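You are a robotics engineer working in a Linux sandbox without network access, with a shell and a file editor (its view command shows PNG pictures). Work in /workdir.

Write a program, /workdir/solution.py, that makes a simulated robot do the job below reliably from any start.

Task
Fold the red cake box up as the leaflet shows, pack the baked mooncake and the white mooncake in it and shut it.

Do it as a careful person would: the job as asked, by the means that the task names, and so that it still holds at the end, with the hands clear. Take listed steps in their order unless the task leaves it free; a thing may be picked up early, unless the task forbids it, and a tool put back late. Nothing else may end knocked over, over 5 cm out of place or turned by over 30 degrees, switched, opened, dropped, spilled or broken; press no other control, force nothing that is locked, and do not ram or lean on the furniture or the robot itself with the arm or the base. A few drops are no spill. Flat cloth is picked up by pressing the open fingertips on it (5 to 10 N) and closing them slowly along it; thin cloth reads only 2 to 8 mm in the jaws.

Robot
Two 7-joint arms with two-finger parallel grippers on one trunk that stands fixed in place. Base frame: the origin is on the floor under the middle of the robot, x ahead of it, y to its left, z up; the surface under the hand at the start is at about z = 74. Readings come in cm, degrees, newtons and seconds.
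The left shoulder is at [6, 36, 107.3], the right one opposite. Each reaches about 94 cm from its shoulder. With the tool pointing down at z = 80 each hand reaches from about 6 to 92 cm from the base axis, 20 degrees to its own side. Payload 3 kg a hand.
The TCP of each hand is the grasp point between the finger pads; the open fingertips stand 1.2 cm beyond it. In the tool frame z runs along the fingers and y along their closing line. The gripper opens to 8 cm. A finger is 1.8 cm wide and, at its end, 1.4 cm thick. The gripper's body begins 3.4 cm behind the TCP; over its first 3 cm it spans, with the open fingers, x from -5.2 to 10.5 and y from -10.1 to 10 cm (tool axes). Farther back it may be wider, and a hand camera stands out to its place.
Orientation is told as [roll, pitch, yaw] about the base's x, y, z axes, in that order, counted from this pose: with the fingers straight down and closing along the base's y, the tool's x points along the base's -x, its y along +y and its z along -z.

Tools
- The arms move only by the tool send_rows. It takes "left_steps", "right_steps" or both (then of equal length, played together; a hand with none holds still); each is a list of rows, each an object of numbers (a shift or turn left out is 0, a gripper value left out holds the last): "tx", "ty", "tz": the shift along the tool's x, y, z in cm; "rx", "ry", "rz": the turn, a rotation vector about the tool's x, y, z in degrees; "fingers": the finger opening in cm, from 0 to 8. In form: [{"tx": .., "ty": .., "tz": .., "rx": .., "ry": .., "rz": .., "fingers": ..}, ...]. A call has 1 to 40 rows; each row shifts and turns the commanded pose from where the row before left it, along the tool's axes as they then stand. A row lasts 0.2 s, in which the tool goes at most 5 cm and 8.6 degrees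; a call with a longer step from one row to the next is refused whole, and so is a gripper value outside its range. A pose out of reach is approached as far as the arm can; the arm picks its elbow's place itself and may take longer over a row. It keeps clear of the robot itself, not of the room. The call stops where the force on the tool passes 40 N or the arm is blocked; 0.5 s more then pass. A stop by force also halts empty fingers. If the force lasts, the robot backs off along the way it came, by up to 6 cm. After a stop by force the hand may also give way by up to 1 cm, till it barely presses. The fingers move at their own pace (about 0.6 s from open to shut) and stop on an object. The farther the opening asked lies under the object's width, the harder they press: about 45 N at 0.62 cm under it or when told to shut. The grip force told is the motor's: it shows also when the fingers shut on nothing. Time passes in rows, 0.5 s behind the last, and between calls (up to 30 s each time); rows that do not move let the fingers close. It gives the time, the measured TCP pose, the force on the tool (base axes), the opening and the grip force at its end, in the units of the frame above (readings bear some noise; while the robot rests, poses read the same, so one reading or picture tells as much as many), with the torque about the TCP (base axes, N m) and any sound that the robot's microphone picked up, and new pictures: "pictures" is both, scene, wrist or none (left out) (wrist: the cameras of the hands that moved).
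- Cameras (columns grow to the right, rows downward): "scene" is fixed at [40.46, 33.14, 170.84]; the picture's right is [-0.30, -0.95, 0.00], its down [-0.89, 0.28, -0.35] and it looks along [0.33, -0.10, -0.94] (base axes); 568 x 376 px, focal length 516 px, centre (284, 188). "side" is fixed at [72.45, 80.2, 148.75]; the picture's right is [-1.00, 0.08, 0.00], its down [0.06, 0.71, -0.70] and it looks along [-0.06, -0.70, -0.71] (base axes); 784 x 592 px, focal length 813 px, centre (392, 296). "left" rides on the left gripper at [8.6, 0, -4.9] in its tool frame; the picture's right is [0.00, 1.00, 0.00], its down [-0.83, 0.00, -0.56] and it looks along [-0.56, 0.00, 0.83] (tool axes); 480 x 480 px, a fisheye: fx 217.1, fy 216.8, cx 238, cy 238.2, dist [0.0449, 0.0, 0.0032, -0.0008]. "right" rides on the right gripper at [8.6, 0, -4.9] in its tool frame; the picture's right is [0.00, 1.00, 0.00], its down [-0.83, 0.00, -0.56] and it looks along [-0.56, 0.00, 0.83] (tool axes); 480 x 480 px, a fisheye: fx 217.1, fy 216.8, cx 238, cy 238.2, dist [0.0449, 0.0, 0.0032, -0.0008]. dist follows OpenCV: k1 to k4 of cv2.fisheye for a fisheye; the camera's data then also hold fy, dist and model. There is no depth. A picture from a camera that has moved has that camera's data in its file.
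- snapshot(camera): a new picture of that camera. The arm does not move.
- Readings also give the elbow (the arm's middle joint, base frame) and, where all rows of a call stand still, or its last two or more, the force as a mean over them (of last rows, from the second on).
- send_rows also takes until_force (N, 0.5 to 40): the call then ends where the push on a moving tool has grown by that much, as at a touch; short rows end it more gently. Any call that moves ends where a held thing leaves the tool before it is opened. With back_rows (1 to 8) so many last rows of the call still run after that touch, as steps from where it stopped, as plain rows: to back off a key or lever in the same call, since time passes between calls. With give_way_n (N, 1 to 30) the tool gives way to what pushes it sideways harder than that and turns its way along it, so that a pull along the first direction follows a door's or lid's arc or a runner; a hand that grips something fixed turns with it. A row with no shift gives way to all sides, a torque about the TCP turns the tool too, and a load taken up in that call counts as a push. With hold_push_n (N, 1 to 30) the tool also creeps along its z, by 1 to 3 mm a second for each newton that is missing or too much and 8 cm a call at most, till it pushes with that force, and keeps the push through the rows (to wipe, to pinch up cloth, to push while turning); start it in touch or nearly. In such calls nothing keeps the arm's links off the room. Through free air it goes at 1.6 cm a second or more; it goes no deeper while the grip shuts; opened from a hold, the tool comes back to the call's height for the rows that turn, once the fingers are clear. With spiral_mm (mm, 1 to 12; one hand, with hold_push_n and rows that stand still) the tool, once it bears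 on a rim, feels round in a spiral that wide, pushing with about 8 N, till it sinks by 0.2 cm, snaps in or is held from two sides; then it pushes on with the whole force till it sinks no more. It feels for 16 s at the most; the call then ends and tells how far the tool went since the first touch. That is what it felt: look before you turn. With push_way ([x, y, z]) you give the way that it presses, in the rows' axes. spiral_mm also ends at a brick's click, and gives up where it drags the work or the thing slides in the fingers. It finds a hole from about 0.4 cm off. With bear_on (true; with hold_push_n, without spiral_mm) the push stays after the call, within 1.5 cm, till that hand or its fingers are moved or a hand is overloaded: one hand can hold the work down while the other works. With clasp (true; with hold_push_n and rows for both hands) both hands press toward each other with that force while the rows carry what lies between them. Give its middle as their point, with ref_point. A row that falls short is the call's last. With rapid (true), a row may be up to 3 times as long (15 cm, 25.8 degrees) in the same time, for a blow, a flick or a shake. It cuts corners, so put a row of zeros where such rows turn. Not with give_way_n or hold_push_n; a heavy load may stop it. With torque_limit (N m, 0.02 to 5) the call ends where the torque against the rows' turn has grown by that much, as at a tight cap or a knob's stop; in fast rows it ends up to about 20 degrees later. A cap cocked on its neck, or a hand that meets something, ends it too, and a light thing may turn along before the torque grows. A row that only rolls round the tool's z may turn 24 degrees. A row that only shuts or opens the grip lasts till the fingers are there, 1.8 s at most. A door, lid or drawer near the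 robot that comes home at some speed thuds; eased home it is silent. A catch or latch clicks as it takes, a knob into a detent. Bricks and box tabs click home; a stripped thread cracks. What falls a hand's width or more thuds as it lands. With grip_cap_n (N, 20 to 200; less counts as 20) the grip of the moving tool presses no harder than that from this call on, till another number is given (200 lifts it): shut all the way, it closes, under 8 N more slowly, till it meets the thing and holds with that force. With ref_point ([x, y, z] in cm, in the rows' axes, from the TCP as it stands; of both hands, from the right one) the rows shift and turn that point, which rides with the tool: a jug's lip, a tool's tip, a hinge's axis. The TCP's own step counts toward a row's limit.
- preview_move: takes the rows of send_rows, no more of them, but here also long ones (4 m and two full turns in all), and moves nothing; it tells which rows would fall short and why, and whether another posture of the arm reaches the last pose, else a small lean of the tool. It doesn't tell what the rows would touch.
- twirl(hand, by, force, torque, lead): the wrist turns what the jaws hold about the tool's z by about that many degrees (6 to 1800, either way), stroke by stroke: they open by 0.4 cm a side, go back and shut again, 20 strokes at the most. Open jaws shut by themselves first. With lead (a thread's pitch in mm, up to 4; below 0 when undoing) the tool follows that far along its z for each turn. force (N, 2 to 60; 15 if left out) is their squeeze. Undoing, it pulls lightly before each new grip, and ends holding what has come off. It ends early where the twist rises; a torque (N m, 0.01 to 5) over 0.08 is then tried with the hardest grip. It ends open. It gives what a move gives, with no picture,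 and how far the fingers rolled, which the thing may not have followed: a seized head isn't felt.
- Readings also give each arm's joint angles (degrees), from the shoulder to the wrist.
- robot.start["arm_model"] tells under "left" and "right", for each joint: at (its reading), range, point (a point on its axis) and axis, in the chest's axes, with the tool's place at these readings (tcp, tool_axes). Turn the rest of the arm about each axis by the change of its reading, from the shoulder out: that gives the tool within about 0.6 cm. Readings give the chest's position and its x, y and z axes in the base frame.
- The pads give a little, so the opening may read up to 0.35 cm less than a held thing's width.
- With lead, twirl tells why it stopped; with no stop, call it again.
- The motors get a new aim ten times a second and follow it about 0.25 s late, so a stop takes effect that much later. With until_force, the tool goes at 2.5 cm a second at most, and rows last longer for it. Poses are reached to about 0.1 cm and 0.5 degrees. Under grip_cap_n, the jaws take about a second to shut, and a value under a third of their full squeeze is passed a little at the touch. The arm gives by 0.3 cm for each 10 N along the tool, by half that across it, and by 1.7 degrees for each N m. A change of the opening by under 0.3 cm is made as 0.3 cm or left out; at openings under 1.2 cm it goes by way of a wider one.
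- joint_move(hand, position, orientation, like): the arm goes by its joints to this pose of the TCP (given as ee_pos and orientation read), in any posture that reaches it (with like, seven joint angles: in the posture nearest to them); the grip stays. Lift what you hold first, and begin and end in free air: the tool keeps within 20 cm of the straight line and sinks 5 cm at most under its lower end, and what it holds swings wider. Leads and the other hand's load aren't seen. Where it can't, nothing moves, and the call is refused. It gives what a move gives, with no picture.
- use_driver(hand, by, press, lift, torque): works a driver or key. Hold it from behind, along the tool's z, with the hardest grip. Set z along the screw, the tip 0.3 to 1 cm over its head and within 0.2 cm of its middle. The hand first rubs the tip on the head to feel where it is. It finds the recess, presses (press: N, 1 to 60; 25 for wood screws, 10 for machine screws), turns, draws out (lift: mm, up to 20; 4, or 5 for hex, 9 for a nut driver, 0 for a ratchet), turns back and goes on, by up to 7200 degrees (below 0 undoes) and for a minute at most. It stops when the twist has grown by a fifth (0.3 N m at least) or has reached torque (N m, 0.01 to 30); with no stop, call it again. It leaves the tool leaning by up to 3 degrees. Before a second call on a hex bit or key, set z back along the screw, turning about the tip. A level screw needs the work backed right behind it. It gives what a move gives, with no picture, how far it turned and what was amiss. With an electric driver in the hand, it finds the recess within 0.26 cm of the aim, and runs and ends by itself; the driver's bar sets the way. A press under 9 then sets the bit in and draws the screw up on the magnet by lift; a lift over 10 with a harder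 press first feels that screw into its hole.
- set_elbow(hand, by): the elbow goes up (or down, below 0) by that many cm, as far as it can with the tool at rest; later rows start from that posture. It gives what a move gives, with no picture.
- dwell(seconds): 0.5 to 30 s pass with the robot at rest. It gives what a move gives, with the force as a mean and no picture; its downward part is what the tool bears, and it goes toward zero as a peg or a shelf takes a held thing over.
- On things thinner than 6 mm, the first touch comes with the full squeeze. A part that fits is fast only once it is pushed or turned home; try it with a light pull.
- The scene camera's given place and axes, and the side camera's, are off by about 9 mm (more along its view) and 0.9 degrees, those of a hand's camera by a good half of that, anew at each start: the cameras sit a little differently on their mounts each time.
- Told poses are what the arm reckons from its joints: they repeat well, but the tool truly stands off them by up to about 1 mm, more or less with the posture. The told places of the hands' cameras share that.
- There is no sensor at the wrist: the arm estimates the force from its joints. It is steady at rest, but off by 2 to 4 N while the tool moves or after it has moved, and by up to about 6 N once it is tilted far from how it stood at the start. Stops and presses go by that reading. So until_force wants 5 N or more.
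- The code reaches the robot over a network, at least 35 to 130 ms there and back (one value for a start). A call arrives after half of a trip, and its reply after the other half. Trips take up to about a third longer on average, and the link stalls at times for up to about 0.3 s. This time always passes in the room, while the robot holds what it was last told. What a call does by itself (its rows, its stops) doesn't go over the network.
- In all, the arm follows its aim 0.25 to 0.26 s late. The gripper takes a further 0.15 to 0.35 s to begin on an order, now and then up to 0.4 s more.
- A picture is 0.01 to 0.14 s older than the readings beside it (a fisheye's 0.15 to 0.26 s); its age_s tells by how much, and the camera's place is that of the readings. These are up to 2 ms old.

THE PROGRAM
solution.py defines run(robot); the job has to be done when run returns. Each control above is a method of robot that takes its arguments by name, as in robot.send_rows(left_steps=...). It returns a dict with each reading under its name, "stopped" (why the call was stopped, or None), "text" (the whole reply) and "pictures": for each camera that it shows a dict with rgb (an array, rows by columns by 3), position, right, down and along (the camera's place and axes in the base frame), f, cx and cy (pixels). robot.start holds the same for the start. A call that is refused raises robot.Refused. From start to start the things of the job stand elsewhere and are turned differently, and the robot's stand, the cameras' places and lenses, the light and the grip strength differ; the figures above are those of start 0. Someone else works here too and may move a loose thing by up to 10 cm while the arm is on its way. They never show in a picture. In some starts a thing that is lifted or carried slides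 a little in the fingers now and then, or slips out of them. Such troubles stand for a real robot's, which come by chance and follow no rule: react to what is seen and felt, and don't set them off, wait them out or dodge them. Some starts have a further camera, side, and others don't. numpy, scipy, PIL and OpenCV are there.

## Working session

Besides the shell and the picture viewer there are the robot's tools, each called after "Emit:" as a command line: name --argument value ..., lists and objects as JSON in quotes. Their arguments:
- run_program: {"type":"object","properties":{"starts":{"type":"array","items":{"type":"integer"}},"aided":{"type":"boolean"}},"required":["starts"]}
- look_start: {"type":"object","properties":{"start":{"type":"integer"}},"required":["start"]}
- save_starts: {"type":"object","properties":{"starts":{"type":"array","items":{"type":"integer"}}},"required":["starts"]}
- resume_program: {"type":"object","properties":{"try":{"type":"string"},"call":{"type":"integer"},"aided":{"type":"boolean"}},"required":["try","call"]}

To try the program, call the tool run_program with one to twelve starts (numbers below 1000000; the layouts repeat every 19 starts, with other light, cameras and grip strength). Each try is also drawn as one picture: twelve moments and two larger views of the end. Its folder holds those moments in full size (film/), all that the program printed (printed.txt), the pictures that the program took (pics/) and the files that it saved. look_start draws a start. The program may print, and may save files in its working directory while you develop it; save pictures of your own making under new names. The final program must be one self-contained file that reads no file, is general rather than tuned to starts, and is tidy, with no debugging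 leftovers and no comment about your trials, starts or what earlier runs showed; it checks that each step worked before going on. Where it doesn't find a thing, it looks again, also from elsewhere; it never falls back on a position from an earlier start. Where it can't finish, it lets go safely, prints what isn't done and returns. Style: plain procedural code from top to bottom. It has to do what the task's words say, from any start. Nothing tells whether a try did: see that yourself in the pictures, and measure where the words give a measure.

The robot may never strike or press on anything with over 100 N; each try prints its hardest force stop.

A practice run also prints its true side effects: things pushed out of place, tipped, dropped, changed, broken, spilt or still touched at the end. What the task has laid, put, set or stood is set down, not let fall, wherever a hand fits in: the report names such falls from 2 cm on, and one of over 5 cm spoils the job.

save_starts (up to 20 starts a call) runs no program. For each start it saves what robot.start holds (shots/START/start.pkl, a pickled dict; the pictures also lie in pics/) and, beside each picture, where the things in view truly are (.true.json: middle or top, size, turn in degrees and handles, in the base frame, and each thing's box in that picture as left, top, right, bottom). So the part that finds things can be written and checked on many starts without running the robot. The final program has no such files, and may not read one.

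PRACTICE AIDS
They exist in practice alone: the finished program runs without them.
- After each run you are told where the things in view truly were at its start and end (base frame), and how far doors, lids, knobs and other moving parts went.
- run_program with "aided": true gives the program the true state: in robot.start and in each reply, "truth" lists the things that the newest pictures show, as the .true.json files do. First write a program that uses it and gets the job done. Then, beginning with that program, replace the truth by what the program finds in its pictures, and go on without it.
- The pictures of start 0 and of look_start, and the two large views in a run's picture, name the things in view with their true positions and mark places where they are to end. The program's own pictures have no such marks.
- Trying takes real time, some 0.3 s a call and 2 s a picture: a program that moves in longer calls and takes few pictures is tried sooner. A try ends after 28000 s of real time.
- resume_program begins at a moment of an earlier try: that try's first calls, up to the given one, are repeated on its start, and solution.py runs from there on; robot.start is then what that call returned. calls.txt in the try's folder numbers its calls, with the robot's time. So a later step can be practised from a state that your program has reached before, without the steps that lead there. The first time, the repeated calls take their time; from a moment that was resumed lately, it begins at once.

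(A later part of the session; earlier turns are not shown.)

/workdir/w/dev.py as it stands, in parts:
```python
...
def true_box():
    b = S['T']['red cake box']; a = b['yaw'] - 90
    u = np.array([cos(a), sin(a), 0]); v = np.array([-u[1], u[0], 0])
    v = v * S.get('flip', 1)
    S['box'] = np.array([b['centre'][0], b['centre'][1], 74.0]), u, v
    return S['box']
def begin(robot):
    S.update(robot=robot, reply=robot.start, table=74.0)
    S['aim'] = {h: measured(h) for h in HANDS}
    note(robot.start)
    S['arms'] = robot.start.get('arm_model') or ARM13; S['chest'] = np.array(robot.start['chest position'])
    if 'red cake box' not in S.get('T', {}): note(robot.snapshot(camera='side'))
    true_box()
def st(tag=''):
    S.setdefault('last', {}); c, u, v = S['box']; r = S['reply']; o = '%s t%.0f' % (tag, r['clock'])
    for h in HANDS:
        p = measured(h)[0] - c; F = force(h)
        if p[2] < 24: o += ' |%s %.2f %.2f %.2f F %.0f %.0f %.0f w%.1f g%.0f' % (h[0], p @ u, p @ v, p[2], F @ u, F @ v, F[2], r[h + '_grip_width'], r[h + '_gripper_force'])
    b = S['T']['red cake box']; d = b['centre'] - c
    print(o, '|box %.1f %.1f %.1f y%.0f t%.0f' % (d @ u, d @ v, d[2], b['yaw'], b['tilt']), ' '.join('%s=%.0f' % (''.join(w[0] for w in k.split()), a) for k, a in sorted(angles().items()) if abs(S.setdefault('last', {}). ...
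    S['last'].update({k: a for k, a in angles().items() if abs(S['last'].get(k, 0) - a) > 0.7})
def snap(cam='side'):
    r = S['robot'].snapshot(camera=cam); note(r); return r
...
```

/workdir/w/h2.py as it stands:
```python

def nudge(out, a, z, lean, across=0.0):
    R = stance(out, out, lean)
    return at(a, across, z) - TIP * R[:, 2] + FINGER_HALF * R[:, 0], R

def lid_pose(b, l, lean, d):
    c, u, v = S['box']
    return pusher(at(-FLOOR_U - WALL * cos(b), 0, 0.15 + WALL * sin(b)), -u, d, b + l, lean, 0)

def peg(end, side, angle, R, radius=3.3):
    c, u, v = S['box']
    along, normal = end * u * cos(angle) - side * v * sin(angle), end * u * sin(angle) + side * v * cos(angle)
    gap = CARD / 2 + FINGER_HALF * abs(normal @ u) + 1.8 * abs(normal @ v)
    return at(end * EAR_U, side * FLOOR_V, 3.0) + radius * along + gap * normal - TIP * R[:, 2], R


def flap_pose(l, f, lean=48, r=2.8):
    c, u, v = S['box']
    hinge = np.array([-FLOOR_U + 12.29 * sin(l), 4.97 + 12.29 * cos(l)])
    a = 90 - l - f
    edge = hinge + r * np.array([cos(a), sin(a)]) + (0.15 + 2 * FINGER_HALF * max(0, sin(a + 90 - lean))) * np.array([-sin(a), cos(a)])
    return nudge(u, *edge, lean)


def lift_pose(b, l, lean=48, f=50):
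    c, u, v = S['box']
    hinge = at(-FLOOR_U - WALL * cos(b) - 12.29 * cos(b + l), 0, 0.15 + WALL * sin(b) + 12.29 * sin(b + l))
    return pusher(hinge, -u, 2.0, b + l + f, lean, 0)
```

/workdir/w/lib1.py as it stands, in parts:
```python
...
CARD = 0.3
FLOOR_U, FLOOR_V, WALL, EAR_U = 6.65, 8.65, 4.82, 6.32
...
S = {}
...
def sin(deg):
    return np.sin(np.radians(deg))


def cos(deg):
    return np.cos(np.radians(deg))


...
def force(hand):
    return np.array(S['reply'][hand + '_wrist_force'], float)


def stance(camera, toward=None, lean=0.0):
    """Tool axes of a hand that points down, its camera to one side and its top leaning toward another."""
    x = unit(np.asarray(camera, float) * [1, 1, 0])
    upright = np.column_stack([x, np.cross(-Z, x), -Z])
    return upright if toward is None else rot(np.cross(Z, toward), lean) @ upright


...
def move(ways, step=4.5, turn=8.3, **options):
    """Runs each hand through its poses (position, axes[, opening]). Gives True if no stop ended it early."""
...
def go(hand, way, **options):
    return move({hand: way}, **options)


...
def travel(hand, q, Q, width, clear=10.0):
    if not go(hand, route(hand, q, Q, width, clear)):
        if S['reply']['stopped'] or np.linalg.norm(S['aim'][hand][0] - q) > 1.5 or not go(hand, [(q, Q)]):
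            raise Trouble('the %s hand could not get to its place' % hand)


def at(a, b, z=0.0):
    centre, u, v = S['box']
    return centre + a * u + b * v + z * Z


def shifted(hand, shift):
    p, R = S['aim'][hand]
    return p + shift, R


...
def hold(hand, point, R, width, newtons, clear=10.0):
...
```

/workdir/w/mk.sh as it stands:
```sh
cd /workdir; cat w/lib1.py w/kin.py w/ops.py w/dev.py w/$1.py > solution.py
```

View /workdir/w/leaf.png

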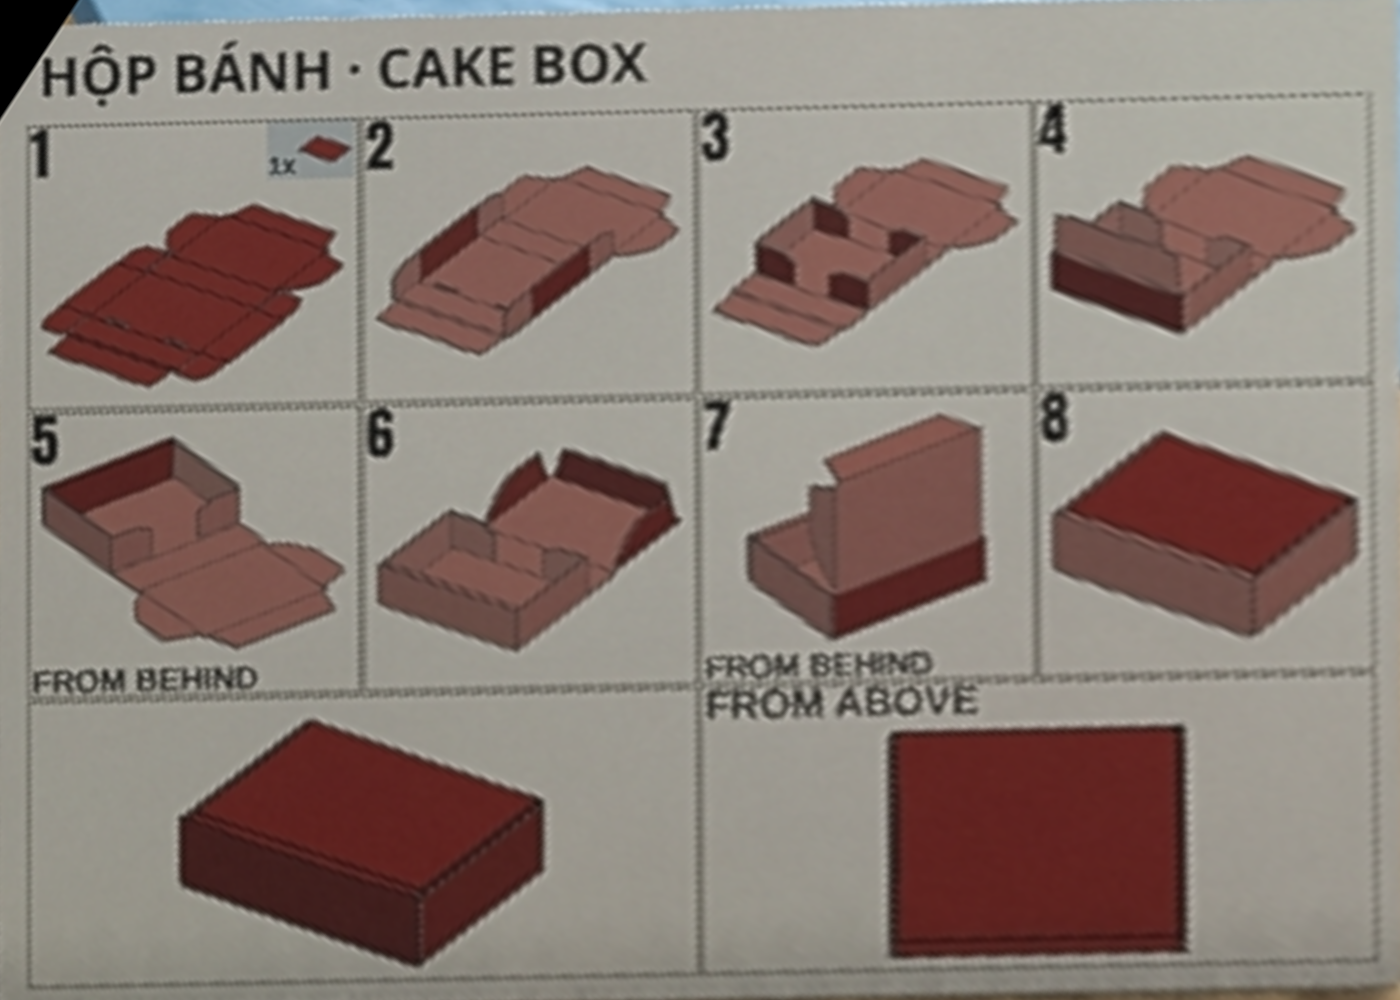

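View /workdir/w/all.png

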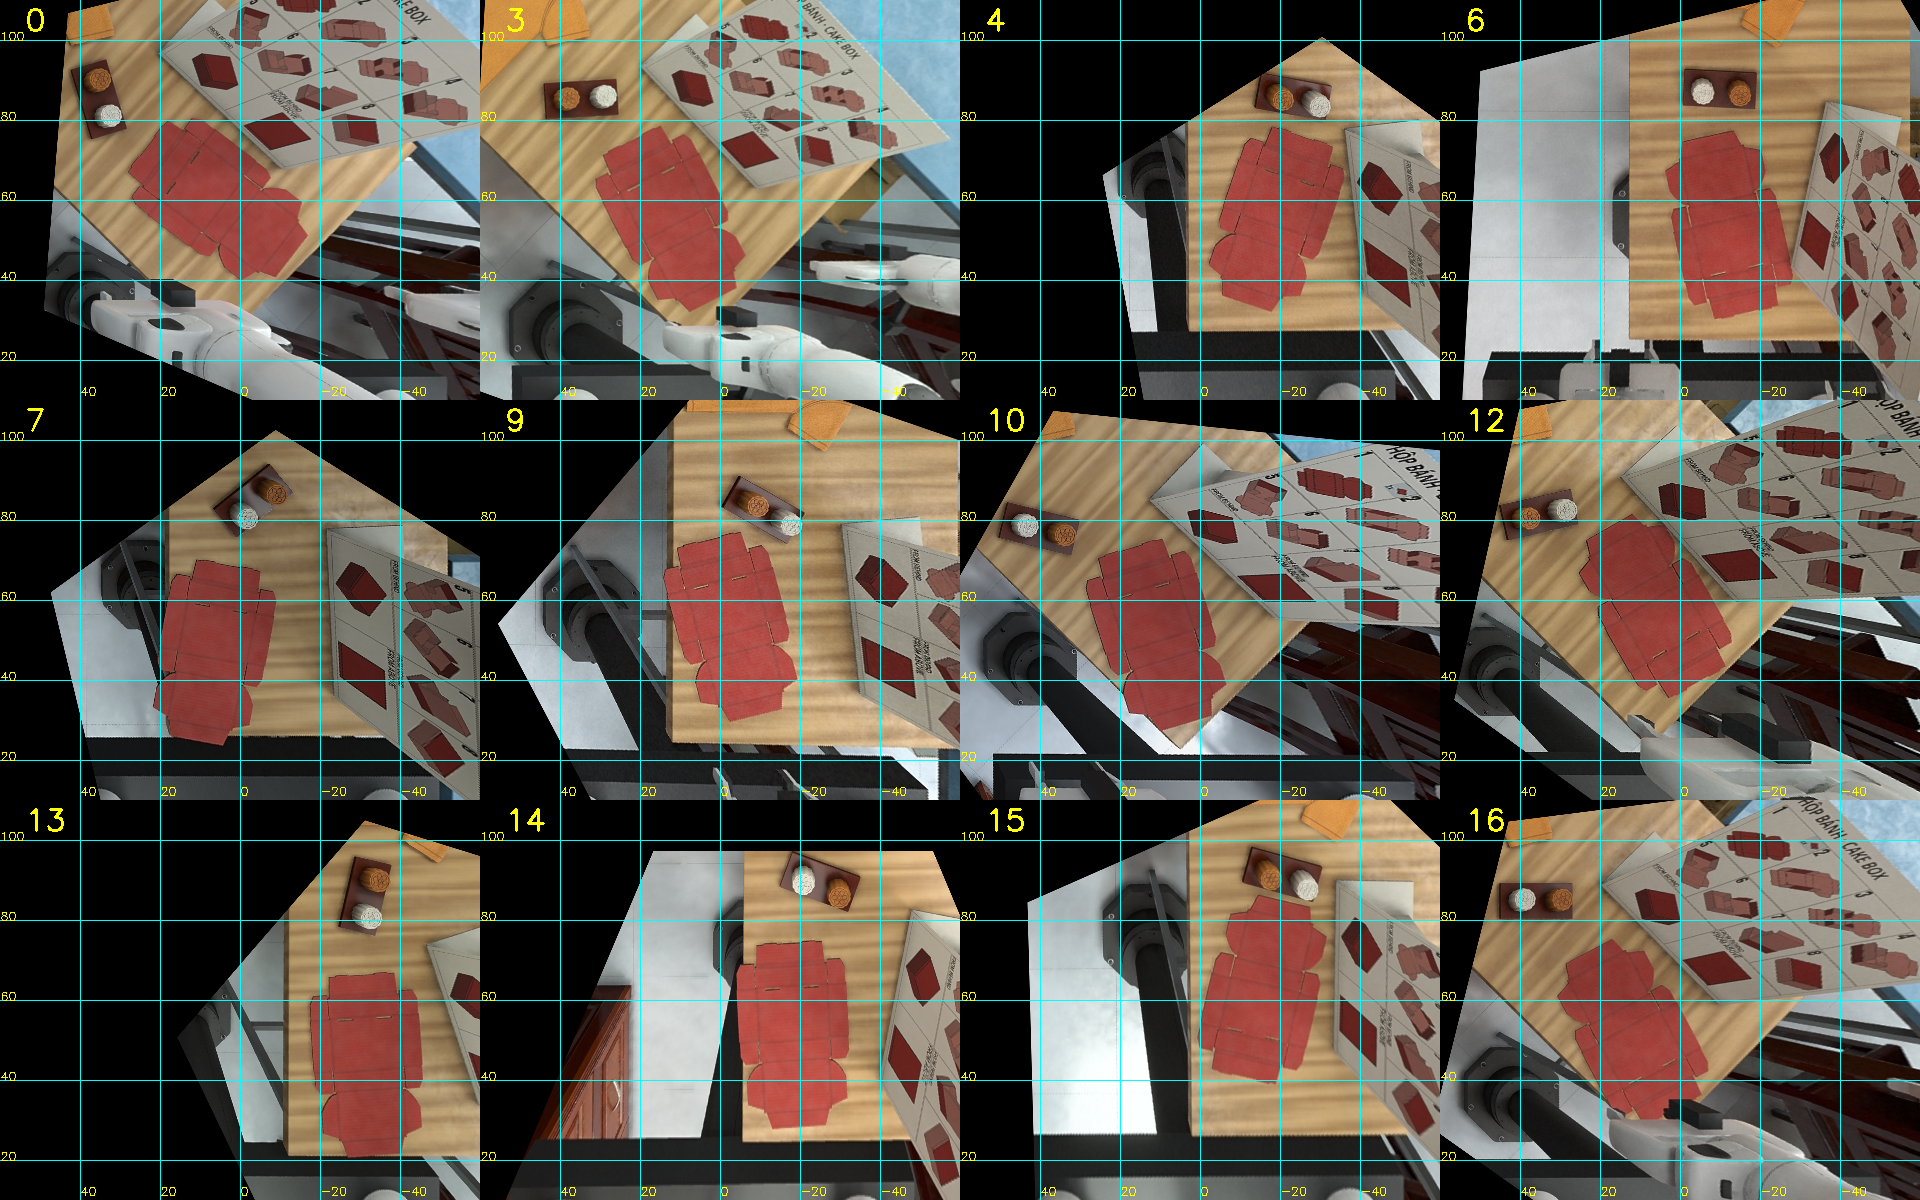

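```bash
cd /workdir
cat runs/038_start13/printed.txt | cut -c1-230 | head -24; sed -n 220,248p runs/038_start13/calls.txt | cut -c1-150; cat runs/032_start13/printed.txt | cut -c1-220 | tail -22
```

```text
    baked mooncake [90.2, -31.5, 76.1] 0 5.83 0.0 
    baked mooncake [90.2, -31.7, 76.1] 0 5.22 2.4 
    baked mooncake [90.2, -31.7, 80.1] 0 5.22 3.1 
set t426 |l -30.98 -0.09 11.27 F 0 -1 -1 w6.1 g0 |r -0.17 3.38 2.79 F -1 -1 0 w5.2 g3 |box 0.0 0.0 0.1 y0 t0 bw=37 fw=90 iw=98 lbe=90 llw=98 ls=89 lf=47 rbe=90 rlw=91 rs=90 wt=81 
    baked mooncake [52.6, -18.7, 76.0] 10 5.22 3.0 
    baked mooncake [52.5, -18.7, 75.6] 0 6.12 0.0 
hold corner t434 |l -30.99 -0.12 11.29 F 1 -1 -2 w6.1 g0 |r 7.22 -0.01 6.09 F -1 -4 15 w8.0 g0 |box 0.0 0.0 0.2 y0 t0  
shove 50 t440 |l -16.82 0.00 6.49 F 1 -0 -1 w6.1 g0 |r 7.25 0.01 6.07 F 1 -3 15 w8.0 g0 |box 0.0 0.0 0.1 y0 t0 bw=53 l=2 
shove 78 t443 |l -9.93 -0.01 9.38 F 0 -1 -2 w6.1 g0 |r 7.25 0.01 6.07 F 1 -3 15 w8.0 g0 |box 0.0 0.0 0.2 y0 t0 bw=79 l=4 
(88, 10, 48, 4.8) t444 |l -7.85 0.08 10.03 F -1 -0 -2 w6.1 g0 |r 7.25 0.01 6.07 F 1 -3 14 w8.0 g0 |box 0.0 0.0 0.2 y0 t0 bw=90 l=6 
(90, 20, 48, 5.2) t445 |l -6.69 0.01 10.17 F -3 1 -0 w6.1 g0 |r 7.26 0.01 6.07 F 1 -3 14 w8.0 g0 |box 0.0 0.0 0.2 y0 t0 l=18 
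(90, 30, 45, 5.5) t445 |l -5.66 0.05 10.15 F -2 -1 -2 w6.1 g1 |r 7.27 0.02 6.09 F 0 -3 16 w8.0 g0 |box 0.0 0.0 0.2 y0 t1 l=28 
stop t447 |l -5.62 0.00 10.13 F -2 -0 -1 w6.1 g0 |r 8.59 0.15 5.21 F 1 -2 17 w8.0 g0 |box 0.4 -0.0 0.2 y0 t0 l=25 
(90, 50, 40, 5.5) t449 |l -4.13 0.04 9.19 F -3 -1 -1 w6.1 g0 |r 8.40 -0.01 4.60 F 2 0 0 w8.0 g0 |box 0.3 -0.0 0.1 y0 t0 fw=90 l=46 
(90, 65, 35, 5.5) t450 |l -3.35 0.05 8.42 F -2 0 1 w6.0 g0 |r 8.39 -0.01 4.60 F 2 0 -0 w8.0 g0 |box 0.2 -0.0 0.1 y0 t0 l=60 
over flap t452 |l -3.33 0.05 8.39 F 1 0 2 w6.0 g0 |r 8.86 -0.02 11.18 F -0 -1 -0 w8.0 g0 |box 0.2 -0.0 0.1 y0 t0 fw=90 
R 60 t454 |l -3.30 0.03 8.29 F 1 0 -1 w6.1 g0 |r 8.49 -0.01 9.26 F 0 0 1 w8.0 g0 |box 0.2 -0.1 0.1 y0 t0 l=63 lf=63 
R 80 t455 |l -3.31 0.04 8.33 F 0 0 -1 w6.1 g0 |r 7.68 -0.03 8.39 F 0 -0 0 w8.0 g0 |box -0.0 -0.1 0.1 y0 t0 bw=88 l=67 lf=73 
R 95 t456 |l -3.38 0.04 8.36 F -1 -0 0 w6.1 g1 |r 7.12 0.03 8.00 F 2 -2 0 w8.0 g0 |box -0.1 0.0 0.1 y0 t0 bw=86 l=70 lf=82 
R 108 t457 |l -3.40 0.03 8.38 F -2 -0 1 w6.0 g0 |r 6.55 0.02 7.83 F 2 0 -1 w8.0 g0 |box -0.1 0.0 0.1 y0 t0 bw=85 lbe=89 l=71 lf=90 
(90, 71, 35, 5.5) t458 |l -3.16 0.02 8.05 F -2 -1 1 w6.1 g0 |r 6.74 -0.01 7.14 F 2 -1 4 w8.0 g0 |box -0.3 0.0 0.1 y0 t0 bw=85 l=76 lf=85 
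(90, 75, 35, 5.5) t459 |l -3.14 0.02 8.03 F -5 -2 6 w6.1 g0 |r 6.86 0.01 6.96 F 1 -2 4 w8.0 g0 |box -0.3 0.0 0.1 y0 t0 lf=84 
(90, 78, 35, 5.5) t460 |l -3.05 0.01 8.02 F -6 -2 9 w6.1 g0 |r 6.93 0.04 6.94 F 1 -1 2 w8.0 g0 |box -0.3 0.0 0.1 y0 t0 bw=87 l=74 lf=85 
stop t463 |l -2.92 0.03 7.57 F 1 -1 0 w6.1 g0 |r 8.46 -0.05 4.47 F 0 -1 -1 w8.0 g0 |box -0.3 0.0 0.1 y0 t0 l=81 lf=48 
220 409.6 s snapshot
221 413.0 s send_rows
222 414.3 s send_rows
223 416.5 s send_rows
224 418.6 s send_rows
225 420.0 s send_rows
226 420.0 s snapshot
227 424.8 s send_rows
228 426.0 s send_rows
229 426.0 s snapshot
230 427.4 s send_rows
231 428.7 s send_rows
232 428.8 s snapshot
233 432.0 s send_rows
234 433.4 s send_rows
235 434.2 s send_rows
236 436.3 s send_rows
237 437.7 s send_rows
238 439.6 s send_rows
239 442.6 s send_rows
240 443.7 s send_rows
241 444.7 s send_rows
242 445.4 s send_rows
243 447.2 s send_rows
244 448.6 s send_rows
245 449.5 s send_rows
246 449.6 s snapshot
247 452.1 s send_rows
248 453.9 s send_rows
(90, 35, 45, 5.5) t413 |l -5.10 0.05 9.93 F -2 2 -0 w6.0 g0 |r 6.72 0.09 6.65 F -0 -1 21 w8.0 g0 |box 0.1 0.1 0.2 y0 t1 l=34 
(90, 50, 40, 5.5) t414 |l -4.03 0.02 9.08 F -1 2 1 w6.0 g0 |r 6.67 0.11 6.62 F -2 -2 21 w8.0 g0 |box 0.1 0.1 0.2 y0 t0 l=48 
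(90, 58, 35, 5.5) t415 |l -3.63 0.05 8.70 F -3 1 -0 w6.0 g1 |r 6.66 0.11 6.62 F -2 -2 20 w8.0 g0 |box 0.1 0.1 0.2 y0 t0 l=55 
off t418 |l -3.46 0.01 8.72 F -0 -0 2 w6.0 g0 |r 9.07 -0.03 7.15 F -2 -0 -2 w8.0 g0 |box 0.3 -0.0 0.1 y0 t0  
67 t418 |l -3.13 0.01 8.22 F -1 -2 2 w6.0 g0 |r 9.05 -0.05 7.15 F -2 -0 -2 w8.0 g0 |box 0.3 -0.0 0.1 y0 t0 l=64 
R(6.0, 7.2) t420 |l -3.12 0.02 8.19 F -0 -2 2 w6.0 g0 |r 7.46 -0.05 7.33 F 0 -1 -1 w8.0 g0 |box 0.3 -0.0 0.1 y0 t0 lf=95 
R(5.4, 7.2) t421 |l -3.13 0.02 8.19 F -1 -2 2 w6.0 g0 |r 6.95 -0.06 7.32 F 1 -0 -0 w8.0 g0 |box 0.3 -0.0 0.1 y0 t0 lf=104 
R(4.9, 7.2) t422 |l -3.13 0.02 8.19 F -1 -2 2 w6.0 g0 |r 6.39 -0.05 7.37 F 1 -0 -0 w8.0 g0 |box 0.3 -0.0 0.1 y0 t0 lf=113 
(90, 71, 35, 5.5) t423 |l -3.06 0.01 7.99 F -2 -1 1 w6.0 g0 |r 6.53 -0.03 7.00 F 1 -1 -2 w8.0 g0 |box 0.3 -0.0 0.1 y0 t0 l=68 
(90, 75, 35, 5.5) t423 |l -2.96 0.00 7.70 F -0 -1 4 w6.0 g0 |r 6.64 -0.02 6.77 F 0 -1 -1 w8.0 g0 |box 0.3 -0.0 0.1 y0 t0 l=73 lf=115 
(90, 78, 35, 5.5) t424 |l -2.88 0.02 7.58 F -1 -2 5 w6.0 g0 |r 6.78 -0.02 6.77 F 2 -1 -1 w8.0 g0 |box 0.3 -0.0 0.1 y0 t0 l=75 
stop t427 |l -2.86 0.05 7.50 F 1 -1 3 w6.0 g0 |r 8.56 -0.02 4.37 F -0 -1 -1 w8.0 g0 |box 0.3 -0.0 0.1 y0 t0 l=76 lf=98 
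(90, 83, 35, 5.5) t428 |l -2.73 0.07 7.17 F -1 -1 0 w6.0 g0 |r 8.57 -0.01 4.38 F 0 -1 -1 w8.0 g0 |box 0.3 0.1 0.1 y0 t0 l=81 lf=97 
(90, 87, 35, 5.5) t428 |l -2.64 0.01 6.91 F 0 -1 2 w6.0 g0 |r 8.57 -0.01 4.37 F 0 -1 -1 w8.0 g0 |box 0.3 0.1 0.1 y0 t0 l=85 lf=94 
(90, 90, 35, 5.5) t429 |l -2.56 0.01 6.63 F -1 -1 0 w6.0 g0 |r 8.57 -0.01 4.37 F -0 -1 -1 w8.0 g0 |box 0.3 0.1 0.1 y0 t0 l=90 lf=91 
(90, 93, 35, 5.5) t430 |l -2.49 0.06 6.47 F -1 -0 -0 w6.0 g0 |r 8.58 -0.01 4.37 F 0 -1 -2 w8.0 g0 |box 0.3 0.1 0.1 y0 t0 l=92 lf=88 
(90, 96, 35, 5.5) t431 |l -2.49 0.05 6.42 F -1 -2 4 w6.0 g0 |r 8.58 -0.02 4.38 F 0 -1 -1 w8.0 g0 |box 0.3 0.1 0.1 y0 t0  
up t432 |l -2.51 0.05 6.44 F -0 -1 -1 w6.0 g0 |r 8.58 -0.01 4.37 F 0 -1 -1 w8.0 g0 |box 0.3 0.1 0.1 y0 t0 lf=88 
up t432 |l -2.46 0.07 6.80 F -0 -1 -3 w6.0 g0 |r 8.57 -0.01 4.37 F 0 -1 -1 w8.0 g0 |box 0.3 0.1 0.1 y0 t0 bw=88 l=90 lf=90 
up t433 |l -2.44 0.04 7.32 F -1 0 -1 w6.0 g0 |r 8.57 -0.01 4.37 F 0 -1 -1 w8.0 g0 |box 0.3 0.1 0.1 y0 t0 bw=87 lbe=89 l=84 lf=92 
up t434 |l -2.44 0.02 8.23 F 1 -0 -0 w6.0 g0 |r 8.58 -0.01 4.37 F 0 -1 -1 w8.0 g0 |box 0.3 0.1 0.1 y0 t0 bw=86 l=74 lf=88 rbe=90 
up t436 |l -2.40 0.01 13.28 F -0 -0 -1 w6.0 g0 |r 8.57 -0.01 4.37 F 0 -1 -1 w8.0 g0 |box 0.3 0.1 0.2 y0 t0 bw=73 lbe=89 l=58 rbe=88 
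```

```bash
cd /workdir; cat > w/h3.py <<'E'

def backer(b, l, lean, d):
    """The pose at which the corner of the hand's body bears on the lid's outside, d from its hinge."""
    c, u, v = S['box']
    R = stance(-u, -u, lean)
    t = b + l
    corner = at(-FLOOR_U - WALL * cos(b) - d * cos(t) - 0.15 * sin(t), 0, 0.15 + WALL * sin(b) + d * sin(t) - 0.15 * cos(t))
    return corner - R @ [-5.2, 0, -3.4], R

def backed(l, lean=0.0, gap=0.1):
    d = (4.33 * cos(lean) - 4.6 * sin(lean) - 0.15 - gap + 0.15 * cos(l)) / sin(l)
    return backer(90, l, lean, d)
E
cat w/h2.py w/h3.py > w/f22.py; cat >> w/f22.py <<'E'

def run(robot):
    begin(robot); c, u, v = true_box()
    hold('right', at(6.8 + 0.6 * cos(30), 0, 4.97 - 0.6 * sin(30) - CARD), stance(u, u, 30), 8, 15, 10); st('hold corner')
    p, R = backer(28, 0, 52, 6)
    travel('left', p - 5 * u, R, 6); go('left', [(p, R)], step=1.5)
    for b0, b1 in [(28, 60), (60, 90)]:
        go('left', [backer(b, 3, np.interp(b, [40, 90], [52, 20]), 6) for b in np.linspace(b0, b1, 7)[1:]], step=1.2); st('shove %d' % b1)
    for k in [backer(90, 20, 12, 6), backer(90, 32, 8, 5.8), backed(42, 5)]:
        go('left', [k], step=0.6); st('L')
        if np.linalg.norm(force('left')) > 20: return
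    go('right', [nudge(u, 6.6, 5.1, 35), nudge(u, 6.9, 4.9, 42), nudge(u, 6.85, 4.0, 45)], step=0.4, turn=4); st('stop')
    for k in [backed(52, 3), backed(63)]:
        go('left', [k], step=0.4); st('L')
    snap()
    go('right', [nudge(u, 10.5, 4.3, 45), nudge(u, 10.5, 11.3, 55), flap_pose(63, 32, 55, 2.4)], step=1.5); st('over flap')
    for f0, f1 in [(32, 60), (60, 80), (80, 95), (95, 107)]:
        go('right', [flap_pose(63, f, np.interp(f, [60, 107], [55, 18]), 2.4) for f in np.linspace(f0, f1, 5)[1:]], step=0.4, turn=4); st('R %d' % f1)
    snap()
    for l, f in [(67, 107), (71, 105), (75, 102)]:
        move({'left': [backed(l)], 'right': [flap_pose(l, f, 18, 2.4)]}, step=0.3); st(str(l))
    go('left', [backed(80)], step=0.3); st('80')
    go('right', [shifted('right', 2.5 * u + 0.5 * Z)], step=0.5); st('off')
    snap()
    go('right', [shifted('right', 3 * Z), nudge(u, 4.0, 9, 25)]); 
    for z in (6.5, 5.8, 5.4):
        go('right', [nudge(u, 4.0, z, 25)], step=0.4); st('press')
        if force('right')[2] > 12: break
    go('right', [shifted('right', 0.6 * Z)], step=0.3); st('up')
    go('right', [shifted('right', 6 * Z + 3 * u)], step=1); st('R off')
    go('left', [shifted('left', 3 * Z)], step=0.5); st('L up')
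    go('left', [shifted('left', 8 * Z - 8 * u)]); st('L off')
    for i in range(2):
        S['reply'] = robot.dwell(seconds=10); snap(); st('dwell')
E
sh w/mk.sh f22
```

```text
(no output)
```

Emit:
resume_program --try "038_start13" --call 232 --aided true

```text
start 13: the program ran to its end; ended at 496 s after 38 calls; force stops 0; side effects: none; picture: runs/040_start13/film.png
truly, at the start (base frame, cm): red cake box middle [49.4, -31.2, 74.1], turned 94.0 degrees; baked mooncake middle [90.2, -31.5, 76.1], turned 7.0 degrees; red cake box inside top [49.2, -31.2, 74.3], turned 94.0 degrees; white mooncake middle [81.4, -29.5, 76.1], turned 7.0 degrees; red cake box back wall middle [40.3, -31.8, 74.1], turned to -0.0 degrees (shut 90.0, open 0.0); red cake box lid middle [31.8, -32.4, 74.1], turned to -0.0 degrees (shut 90.0, open 0.0); red cake box left lid wing middle [32.2, -42.4, 74.1], turned to 0.0 degrees (shut 90.0, open 0.0); red cake box left back ear middle [41.2, -42.8, 74.1], turned to 0.0 degrees (shut 90.0, open 0.0); red cake box lid flap middle [23.7, -33.0, 74.1], turned to 0.0 degrees (shut 90.0, open 0.0); red cake box right lid wing middle [30.8, -22.5, 74.1], turned to 0.0 degrees (shut 90.0, open 0.0); red cake box left side middle [50.2, -42.2, 74.1], turned to 0.0 degrees (shut 90.0, open 0.0); red cake box right back ear middle [39.6, -20.8, 74.1], turned to 0.0 degrees (shut 90.0, open 0.0); red cake box right side middle [48.6, -20.1, 74.1], turned to 0.0 degrees (shut 90.0, open 0.0); red cake box front wall middle [58.4, -30.5, 74.1], turned to -0.0 degrees (shut 90.0, open 0.0); red cake box left front ear middle [59.4, -41.5, 74.1], turned to -0.0 degrees (shut 90.0, open 0.0); red cake box wall top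 middle [61.2, -30.3, 74.1], turned to -0.0 degrees (shut 90.0, open 0.0)
truly, at the end (base frame, cm): red cake box middle [49.1, -20.0, 74.1], turned 0.0 degrees; baked mooncake middle [52.5, -19.9, 75.6], turned 8.0 degrees; red cake box inside top [49.1, -19.9, 74.3], turned 0.0 degrees; white mooncake middle [45.6, -19.8, 75.6], turned 8.0 degrees; red cake box lid middle [49.1, -9.5, 83.9], turned to 33.4 degrees (shut 90.0, open 0.0); red cake box wall top middle [49.1, -26.4, 79.0], turned to 81.2 degrees (shut 90.0, open 0.0); red cake box lid flap middle [49.1, -9.9, 91.5], turned to 45.2 degrees (shut 90.0, open 0.0); red cake box inner wall middle [49.1, -26.0, 76.7], turned to 97.9 degrees (shut 90.0, open 0.0); red cake box front wall middle [49.1, -26.7, 76.6], turned to 89.5 degrees (shut 90.0, open 0.0); red cake box left lid wing middle [41.2, -11.2, 84.4], turned to 98.3 degrees (shut 90.0, open 0.0); red cake box right lid wing middle [57.3, -11.3, 84.4], turned to 91.3 degrees (shut 90.0, open 0.0); red cake box back wall middle [49.1, -11.8, 76.0], turned to 49.4 degrees (shut 90.0, open 0.0); red cake box right side middle [57.8, -20.1, 76.6], turned to 89.7 degrees (shut 90.0, open 0.0); red cake box left side middle [40.4, -20.0, 76.6], turned to 88.8 degrees (shut 90.0, open 0.0); red cake box left back ear middle [43.1, -13.7, 76.6], turned to 90.3 degrees (shut 90.0, open 0.0); red cake box right back ear middle [55.1, -13.7, 76.6], turned to 89.6 degrees (shut 90.0, open 0.0)
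truly, parts that move: red cake box back wall turns from 90 (shut) to 0 (open) degrees: -0 at the start, -0 to 90.5 on the way, 49.4 at the end; red cake box lid turns from 90 (shut) to 0 (open) degrees: -0 at the start, -0 to 64.3 on the way, 33.4 at the end; red cake box left lid wing turns from 90 (shut) to 0 (open) degrees: 0 at the start, 0 to 98.3 on the way, 98.3 at the end; red cake box left back ear turns from 90 (shut) to 0 (open) degrees: 0 at the start, 0 to 90.3 on the way, 90.3 at the end; red cake box lid flap turns from 90 (shut) to 0 (open) degrees: 0 at the start, 0 to 115.7 on the way, 45.2 at the end; red cake box right lid wing turns from 90 (shut) to 0 (open) degrees: 0 at the start, 0 to 91.3 on the way, 91.3 at the end; red cake box left side turns from 90 (shut) to 0 (open) degrees: 0 at the start, 0 to 88.8 on the way, 88.8 at the end; red cake box right back ear turns from 90 (shut) to 0 (open) degrees: 0 at the start, 0 to 90.1 on the way, 89.6 at the end
 g0 |box 0.2 -0.0 0.1 y0 t0 l=33 
L t448 |l -7.77 0.01 4.60 F -2 0 1 w6.1 g0 |r 8.31 0.04 4.27 F 3 -1 -0 w8.0 g0 |box 0.1 -0.0 0.1 y0 t0 l=41 
L t449 |l -7.74 0.12 4.03 F -1 2 1 w6.1 g0 |r 8.31 0.04 4.27 F 2 -1 -0 w8.0 g0 |box 0.1 -0.0 0.1 y0 t0 l=49 
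over flap t452 |l -7.74 0.07 3.98 F -0 -0 0 w6.1 g0 |r 8.22 0.06 11.39 F -0 -1 -1 w8.0 g0 |box 0.2 -0.0 0.1 y0 t0  
R 60 t454 |l -7.76 0.07 3.97 F -1 0 0 w6.1 g0 |r 7.87 0.05 9.50 F -1 0 0 w8.0 g0 |box 0.2 -0.0 0.1 y0 t0  
R 80 t455 |l -7.77 0.07 3.97 F -2 -0 -0 w6.1 g0 |r 7.21 0.09 9.15 F 0 -0 0 w8.0 g0 |box 0.2 -0.0 0.1 y0 t0  
R 95 t457 |l -7.76 0.07 3.97 F -1 -0 0 w6.1 g0 |r 6.62 0.05 9.11 F 1 -1 -0 w8.0 g0 |box 0.2 -0.0 0.1 y0 t0  
R 107 t458 |l -7.86 0.10 4.16 F -5 -2 4 w6.1 g0 |r 6.11 0.10 9.18 F 4 0 -0 w8.0 g0 |box 0.3 -0.0 0.1 y0 t0 l=45 lf=59 
67 t459 |l -7.78 0.13 3.93 F -2 -1 7 w6.1 g0 |r 6.37 0.10 8.33 F 3 1 0 w8.0 g0 |box 0.3 -0.0 0.1 y0 t0 bw=88 l=50 lf=60 
71 t460 |l -7.78 0.12 3.67 F -4 -0 8 w6.1 g0 |r 6.53 0.08 7.54 F 2 -0 -0 w8.0 g0 |box 0.3 0.1 0.1 y0 t0 bw=87 l=55 lf=62 
75 t462 |l -7.75 0.18 3.43 F -3 -2 8 w6.1 g0 |r 6.70 0.10 6.75 F 3 -0 -0 w8.0 g0 |box 0.3 0.1 0.1 y0 t0 l=57 lf=66 
80 t463 |l -7.74 0.21 3.29 F -5 -1 13 w6.1 g0 |r 6.74 0.10 6.73 F 4 0 -1 w8.0 g0 |box 0.3 0.1 0.1 y0 t0 bw=87 
off t464 |l -7.74 0.10 2.62 F -0 -0 1 w6.1 g0 |r 9.12 0.06 7.24 F -1 -1 -1 w8.0 g0 |box 0.3 0.1 0.1 y0 t0 bw=90 l=62 lf=38 
press t467 |l -7.71 0.24 2.98 F -2 1 8 w6.1 g0 |r 5.37 0.10 7.33 F 2 1 -2 w8.0 g0 |box 0.8 0.2 0.1 y-1 t0 bw=88 l=57 lf=113 
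press t468 |l -7.79 0.22 2.85 F -1 0 5 w6.1 g0 |r 5.29 0.11 6.68 F 1 -1 -0 w8.0 g0 |box 0.8 0.1 0.1 y-1 t0 bw=86 l=62 lf=115 
press t469 |l -7.78 0.18 2.73 F -1 -0 5 w6.1 g0 |r 5.25 0.09 6.29 F 2 0 -1 w8.0 g0 |box 0.8 0.1 0.1 y0 t0 bw=85 l=64 lf=116 
up t470 |l -7.76 0.19 2.84 F -2 -1 5 w6.1 g0 |r 5.25 0.08 6.76 F 1 2 -2 w8.0 g0 |box 0.8 0.1 0.1 y0 t0 bw=86 l=61 
R off t472 |l -7.68 0.19 3.07 F -2 -0 10 w6.1 g0 |r 8.32 0.01 12.76 F 3 -0 -1 w8.0 g0 |box 0.8 0.1 0.1 y0 t0 bw=89 l=53 lf=23 
L up t474 |l -7.77 0.02 5.49 F -0 -1 -1 w6.1 g0 |r 8.27 0.09 12.77 F -1 -0 -1 w8.0 g0 |box 1.2 -0.0 0.1 y0 t0 bw=82 l=45 lf=45 
L off t475 |l -15.73 -0.03 13.53 F 1 0 -2 w6.1 g0 |r 8.27 0.10 12.77 F -0 0 0 w8.0 g0 |box 1.2 -0.0 0.1 y0 t0 bw=49 l=33 
dwell t486 |l -15.72 -0.01 13.51 F 1 1 -2 w6.1 g0 |r 8.26 0.09 12.77 F -0 -0 0 w8.0 g0 |box 1.2 -0.0 0.1 y0 t0  
dwell t496 |l -15.72 -0.01 13.51 F 1 1 -2 w6.1 g0 |r 8.26 0.09 12.77 F -0 -0 1 w8.0 g0 |box 1.2 -0.0 0.1 y0 t0
```

```bash
cd /workdir; cat runs/040_start13/printed.txt | cut -c1-200 | head -12; ls runs/040_start13/pics; sed -n 232,250p runs/040_start13/calls.txt
```

```text
hold corner t434 |l -30.99 -0.12 11.29 F 0 -1 -2 w6.1 g0 |r 7.13 0.10 6.14 F -1 -4 14 w8.0 g0 |box 0.0 0.0 0.1 y0 t0 bw=37 fw=90 iw=98 lbe=90 llw=98 ls=89 lf=47 rbe=90 rlw=91 rs=90 wt=81 
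shove 60 t440 |l -13.89 0.08 3.78 F -0 -0 -3 w6.1 g0 |r 7.17 0.12 6.12 F -1 -2 13 w8.0 g0 |box 0.0 0.0 0.2 y0 t0 bw=60 l=2 
shove 90 t442 |l -10.24 -0.01 6.11 F -1 1 -2 w6.1 g0 |r 7.18 0.12 6.12 F -0 -3 13 w8.0 g0 |box 0.0 0.0 0.2 y0 t0 bw=87 l=5 
L t443 |l -9.16 0.03 6.42 F -2 1 -1 w6.1 g0 |r 7.20 0.13 6.12 F -1 -2 13 w8.0 g0 |box 0.0 0.0 0.2 y0 t0 bw=90 l=14 
L t444 |l -8.40 0.02 6.10 F -2 1 -1 w6.1 g0 |r 7.18 0.13 6.12 F -1 -2 14 w8.0 g0 |box 0.0 0.0 0.2 y0 t0 l=25 
L t445 |l -7.91 0.02 5.56 F -2 0 1 w6.1 g0 |r 7.18 0.13 6.12 F -1 -2 13 w8.0 g0 |box 0.0 0.0 0.2 y0 t0 l=33 
stop t447 |l -7.87 0.02 5.52 F -2 1 -1 w6.1 g0 |r 8.33 0.05 4.22 F 3 -1 -1 w8.0 g0 |box 0.2 -0.0 0.1 y0 t0 l=33 
L t448 |l -7.77 0.01 4.60 F -2 0 1 w6.1 g0 |r 8.31 0.04 4.27 F 3 -1 -0 w8.0 g0 |box 0.1 -0.0 0.1 y0 t0 l=41 
L t449 |l -7.74 0.12 4.03 F -1 2 1 w6.1 g0 |r 8.31 0.04 4.27 F 2 -1 -0 w8.0 g0 |box 0.1 -0.0 0.1 y0 t0 l=49 
over flap t452 |l -7.74 0.07 3.98 F -0 -0 0 w6.1 g0 |r 8.22 0.06 11.39 F -0 -1 -1 w8.0 g0 |box 0.2 -0.0 0.1 y0 t0  
R 60 t454 |l -7.76 0.07 3.97 F -1 0 0 w6.1 g0 |r 7.87 0.05 9.50 F -1 0 0 w8.0 g0 |box 0.2 -0.0 0.1 y0 t0  
R 80 t455 |l -7.77 0.07 3.97 F -2 -0 -0 w6.1 g0 |r 7.21 0.09 9.15 F 0 -0 0 w8.0 g0 |box 0.2 -0.0 0.1 y0 t0  
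290_side.json
290_side.png
305_side.json
305_side.png
312_side.json
312_side.png
318_side.json
318_side.png
329_side.json
329_side.png
331_side.json
331_side.png
232 428.8 s snapshot
233 432.0 s send_rows
234 433.4 s send_rows
235 434.2 s send_rows
236 436.7 s send_rows
237 438.1 s send_rows
238 440.0 s send_rows
239 441.9 s send_rows
240 442.9 s send_rows
241 443.8 s send_rows
242 444.8 s send_rows
243 446.9 s send_rows
244 448.1 s send_rows
245 449.1 s send_rows
246 449.1 s snapshot
247 451.9 s send_rows
248 454.0 s send_rows
249 455.4 s send_rows
250 456.8 s send_rows
```

```bash
cd /workdir
cat > w/h3.py <<'E'

def backer(b, l, lean, d):
    """The pose at which the corner of the hand's body bears on the lid's outside, d from its hinge."""
    c, u, v = S['box']
    R = stance(-u, -u, lean)
    t = b + l
    corner = at(-FLOOR_U - WALL * cos(b) - d * cos(t) - 0.15 * sin(t), 0, 0.15 + WALL * sin(b) + d * sin(t) - 0.15 * cos(t))
    return corner - R @ [-5.1, 0, -4.55], R

def backed(l, lean=0.0, gap=0.05):
    """The fingers stand against the back wall's top edge while the body's corner holds the lid at that angle."""
    d = (4.23 - (0.15 + gap) * cos(lean) + 0.15 * cos(l + lean)) / sin(l + lean)
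    return backer(90, l, lean, d)
E
cat w/h2.py w/h3.py > w/f23.py; cat >> w/f23.py <<'E'

def run(robot):
    begin(robot); c, u, v = true_box(); S['box'] = c - 0.2 * u, u, v
    for k in [backed(42), backed(52), backed(63, -3)]:
        go('left', [k], step=0.4); st('L')
    snap()
    go('right', [nudge(u, 10.5, 4.3, 45), nudge(u, 10.5, 11.3, 55), flap_pose(63, 32, 55, 2.4)], step=1.5); st('over flap')
    for f0, f1 in [(32, 60), (60, 80), (80, 95), (95, 108)]:
        go('right', [flap_pose(63, f, np.interp(f, [60, 107], [55, 22]), 2.4) for f in np.linspace(f0, f1, 5)[1:]], step=0.4, turn=4); st('R %d' % f1)
    snap()
    for l, f in [(67, 108), (71, 106), (75, 103)]:
        move({'left': [backed(l, -6)], 'right': [flap_pose(l, f, 22, 2.4)]}, step=0.3); st(str(l))
    go('left', [backed(78, -7)], step=0.3); st('78')
    go('right', [shifted('right', 2.5 * u + 0.5 * Z)], step=0.5); st('off')
    snap()
    go('right', [shifted('right', 3 * Z), nudge(u, 3.8, 9, 25)]); 
    for z in (6.8, 6.1, 5.7):
        go('right', [nudge(u, 3.8, z, 25)], step=0.4); st('press')
        if force('right')[2] > 12: break
    go('right', [shifted('right', 0.6 * Z)], step=0.3); st('up')
    go('right', [shifted('right', 6 * Z + 3 * u)], step=1); st('R off')
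    go('left', [shifted('left', 3 * Z)], step=0.5); st('L up')
    go('left', [shifted('left', 8 * Z - 8 * u)]); st('L off')
    for i in range(2):
        S['reply'] = robot.dwell(seconds=10); snap(); st('dwell')
E
sh w/mk.sh f23
```

```text
(no output)
```

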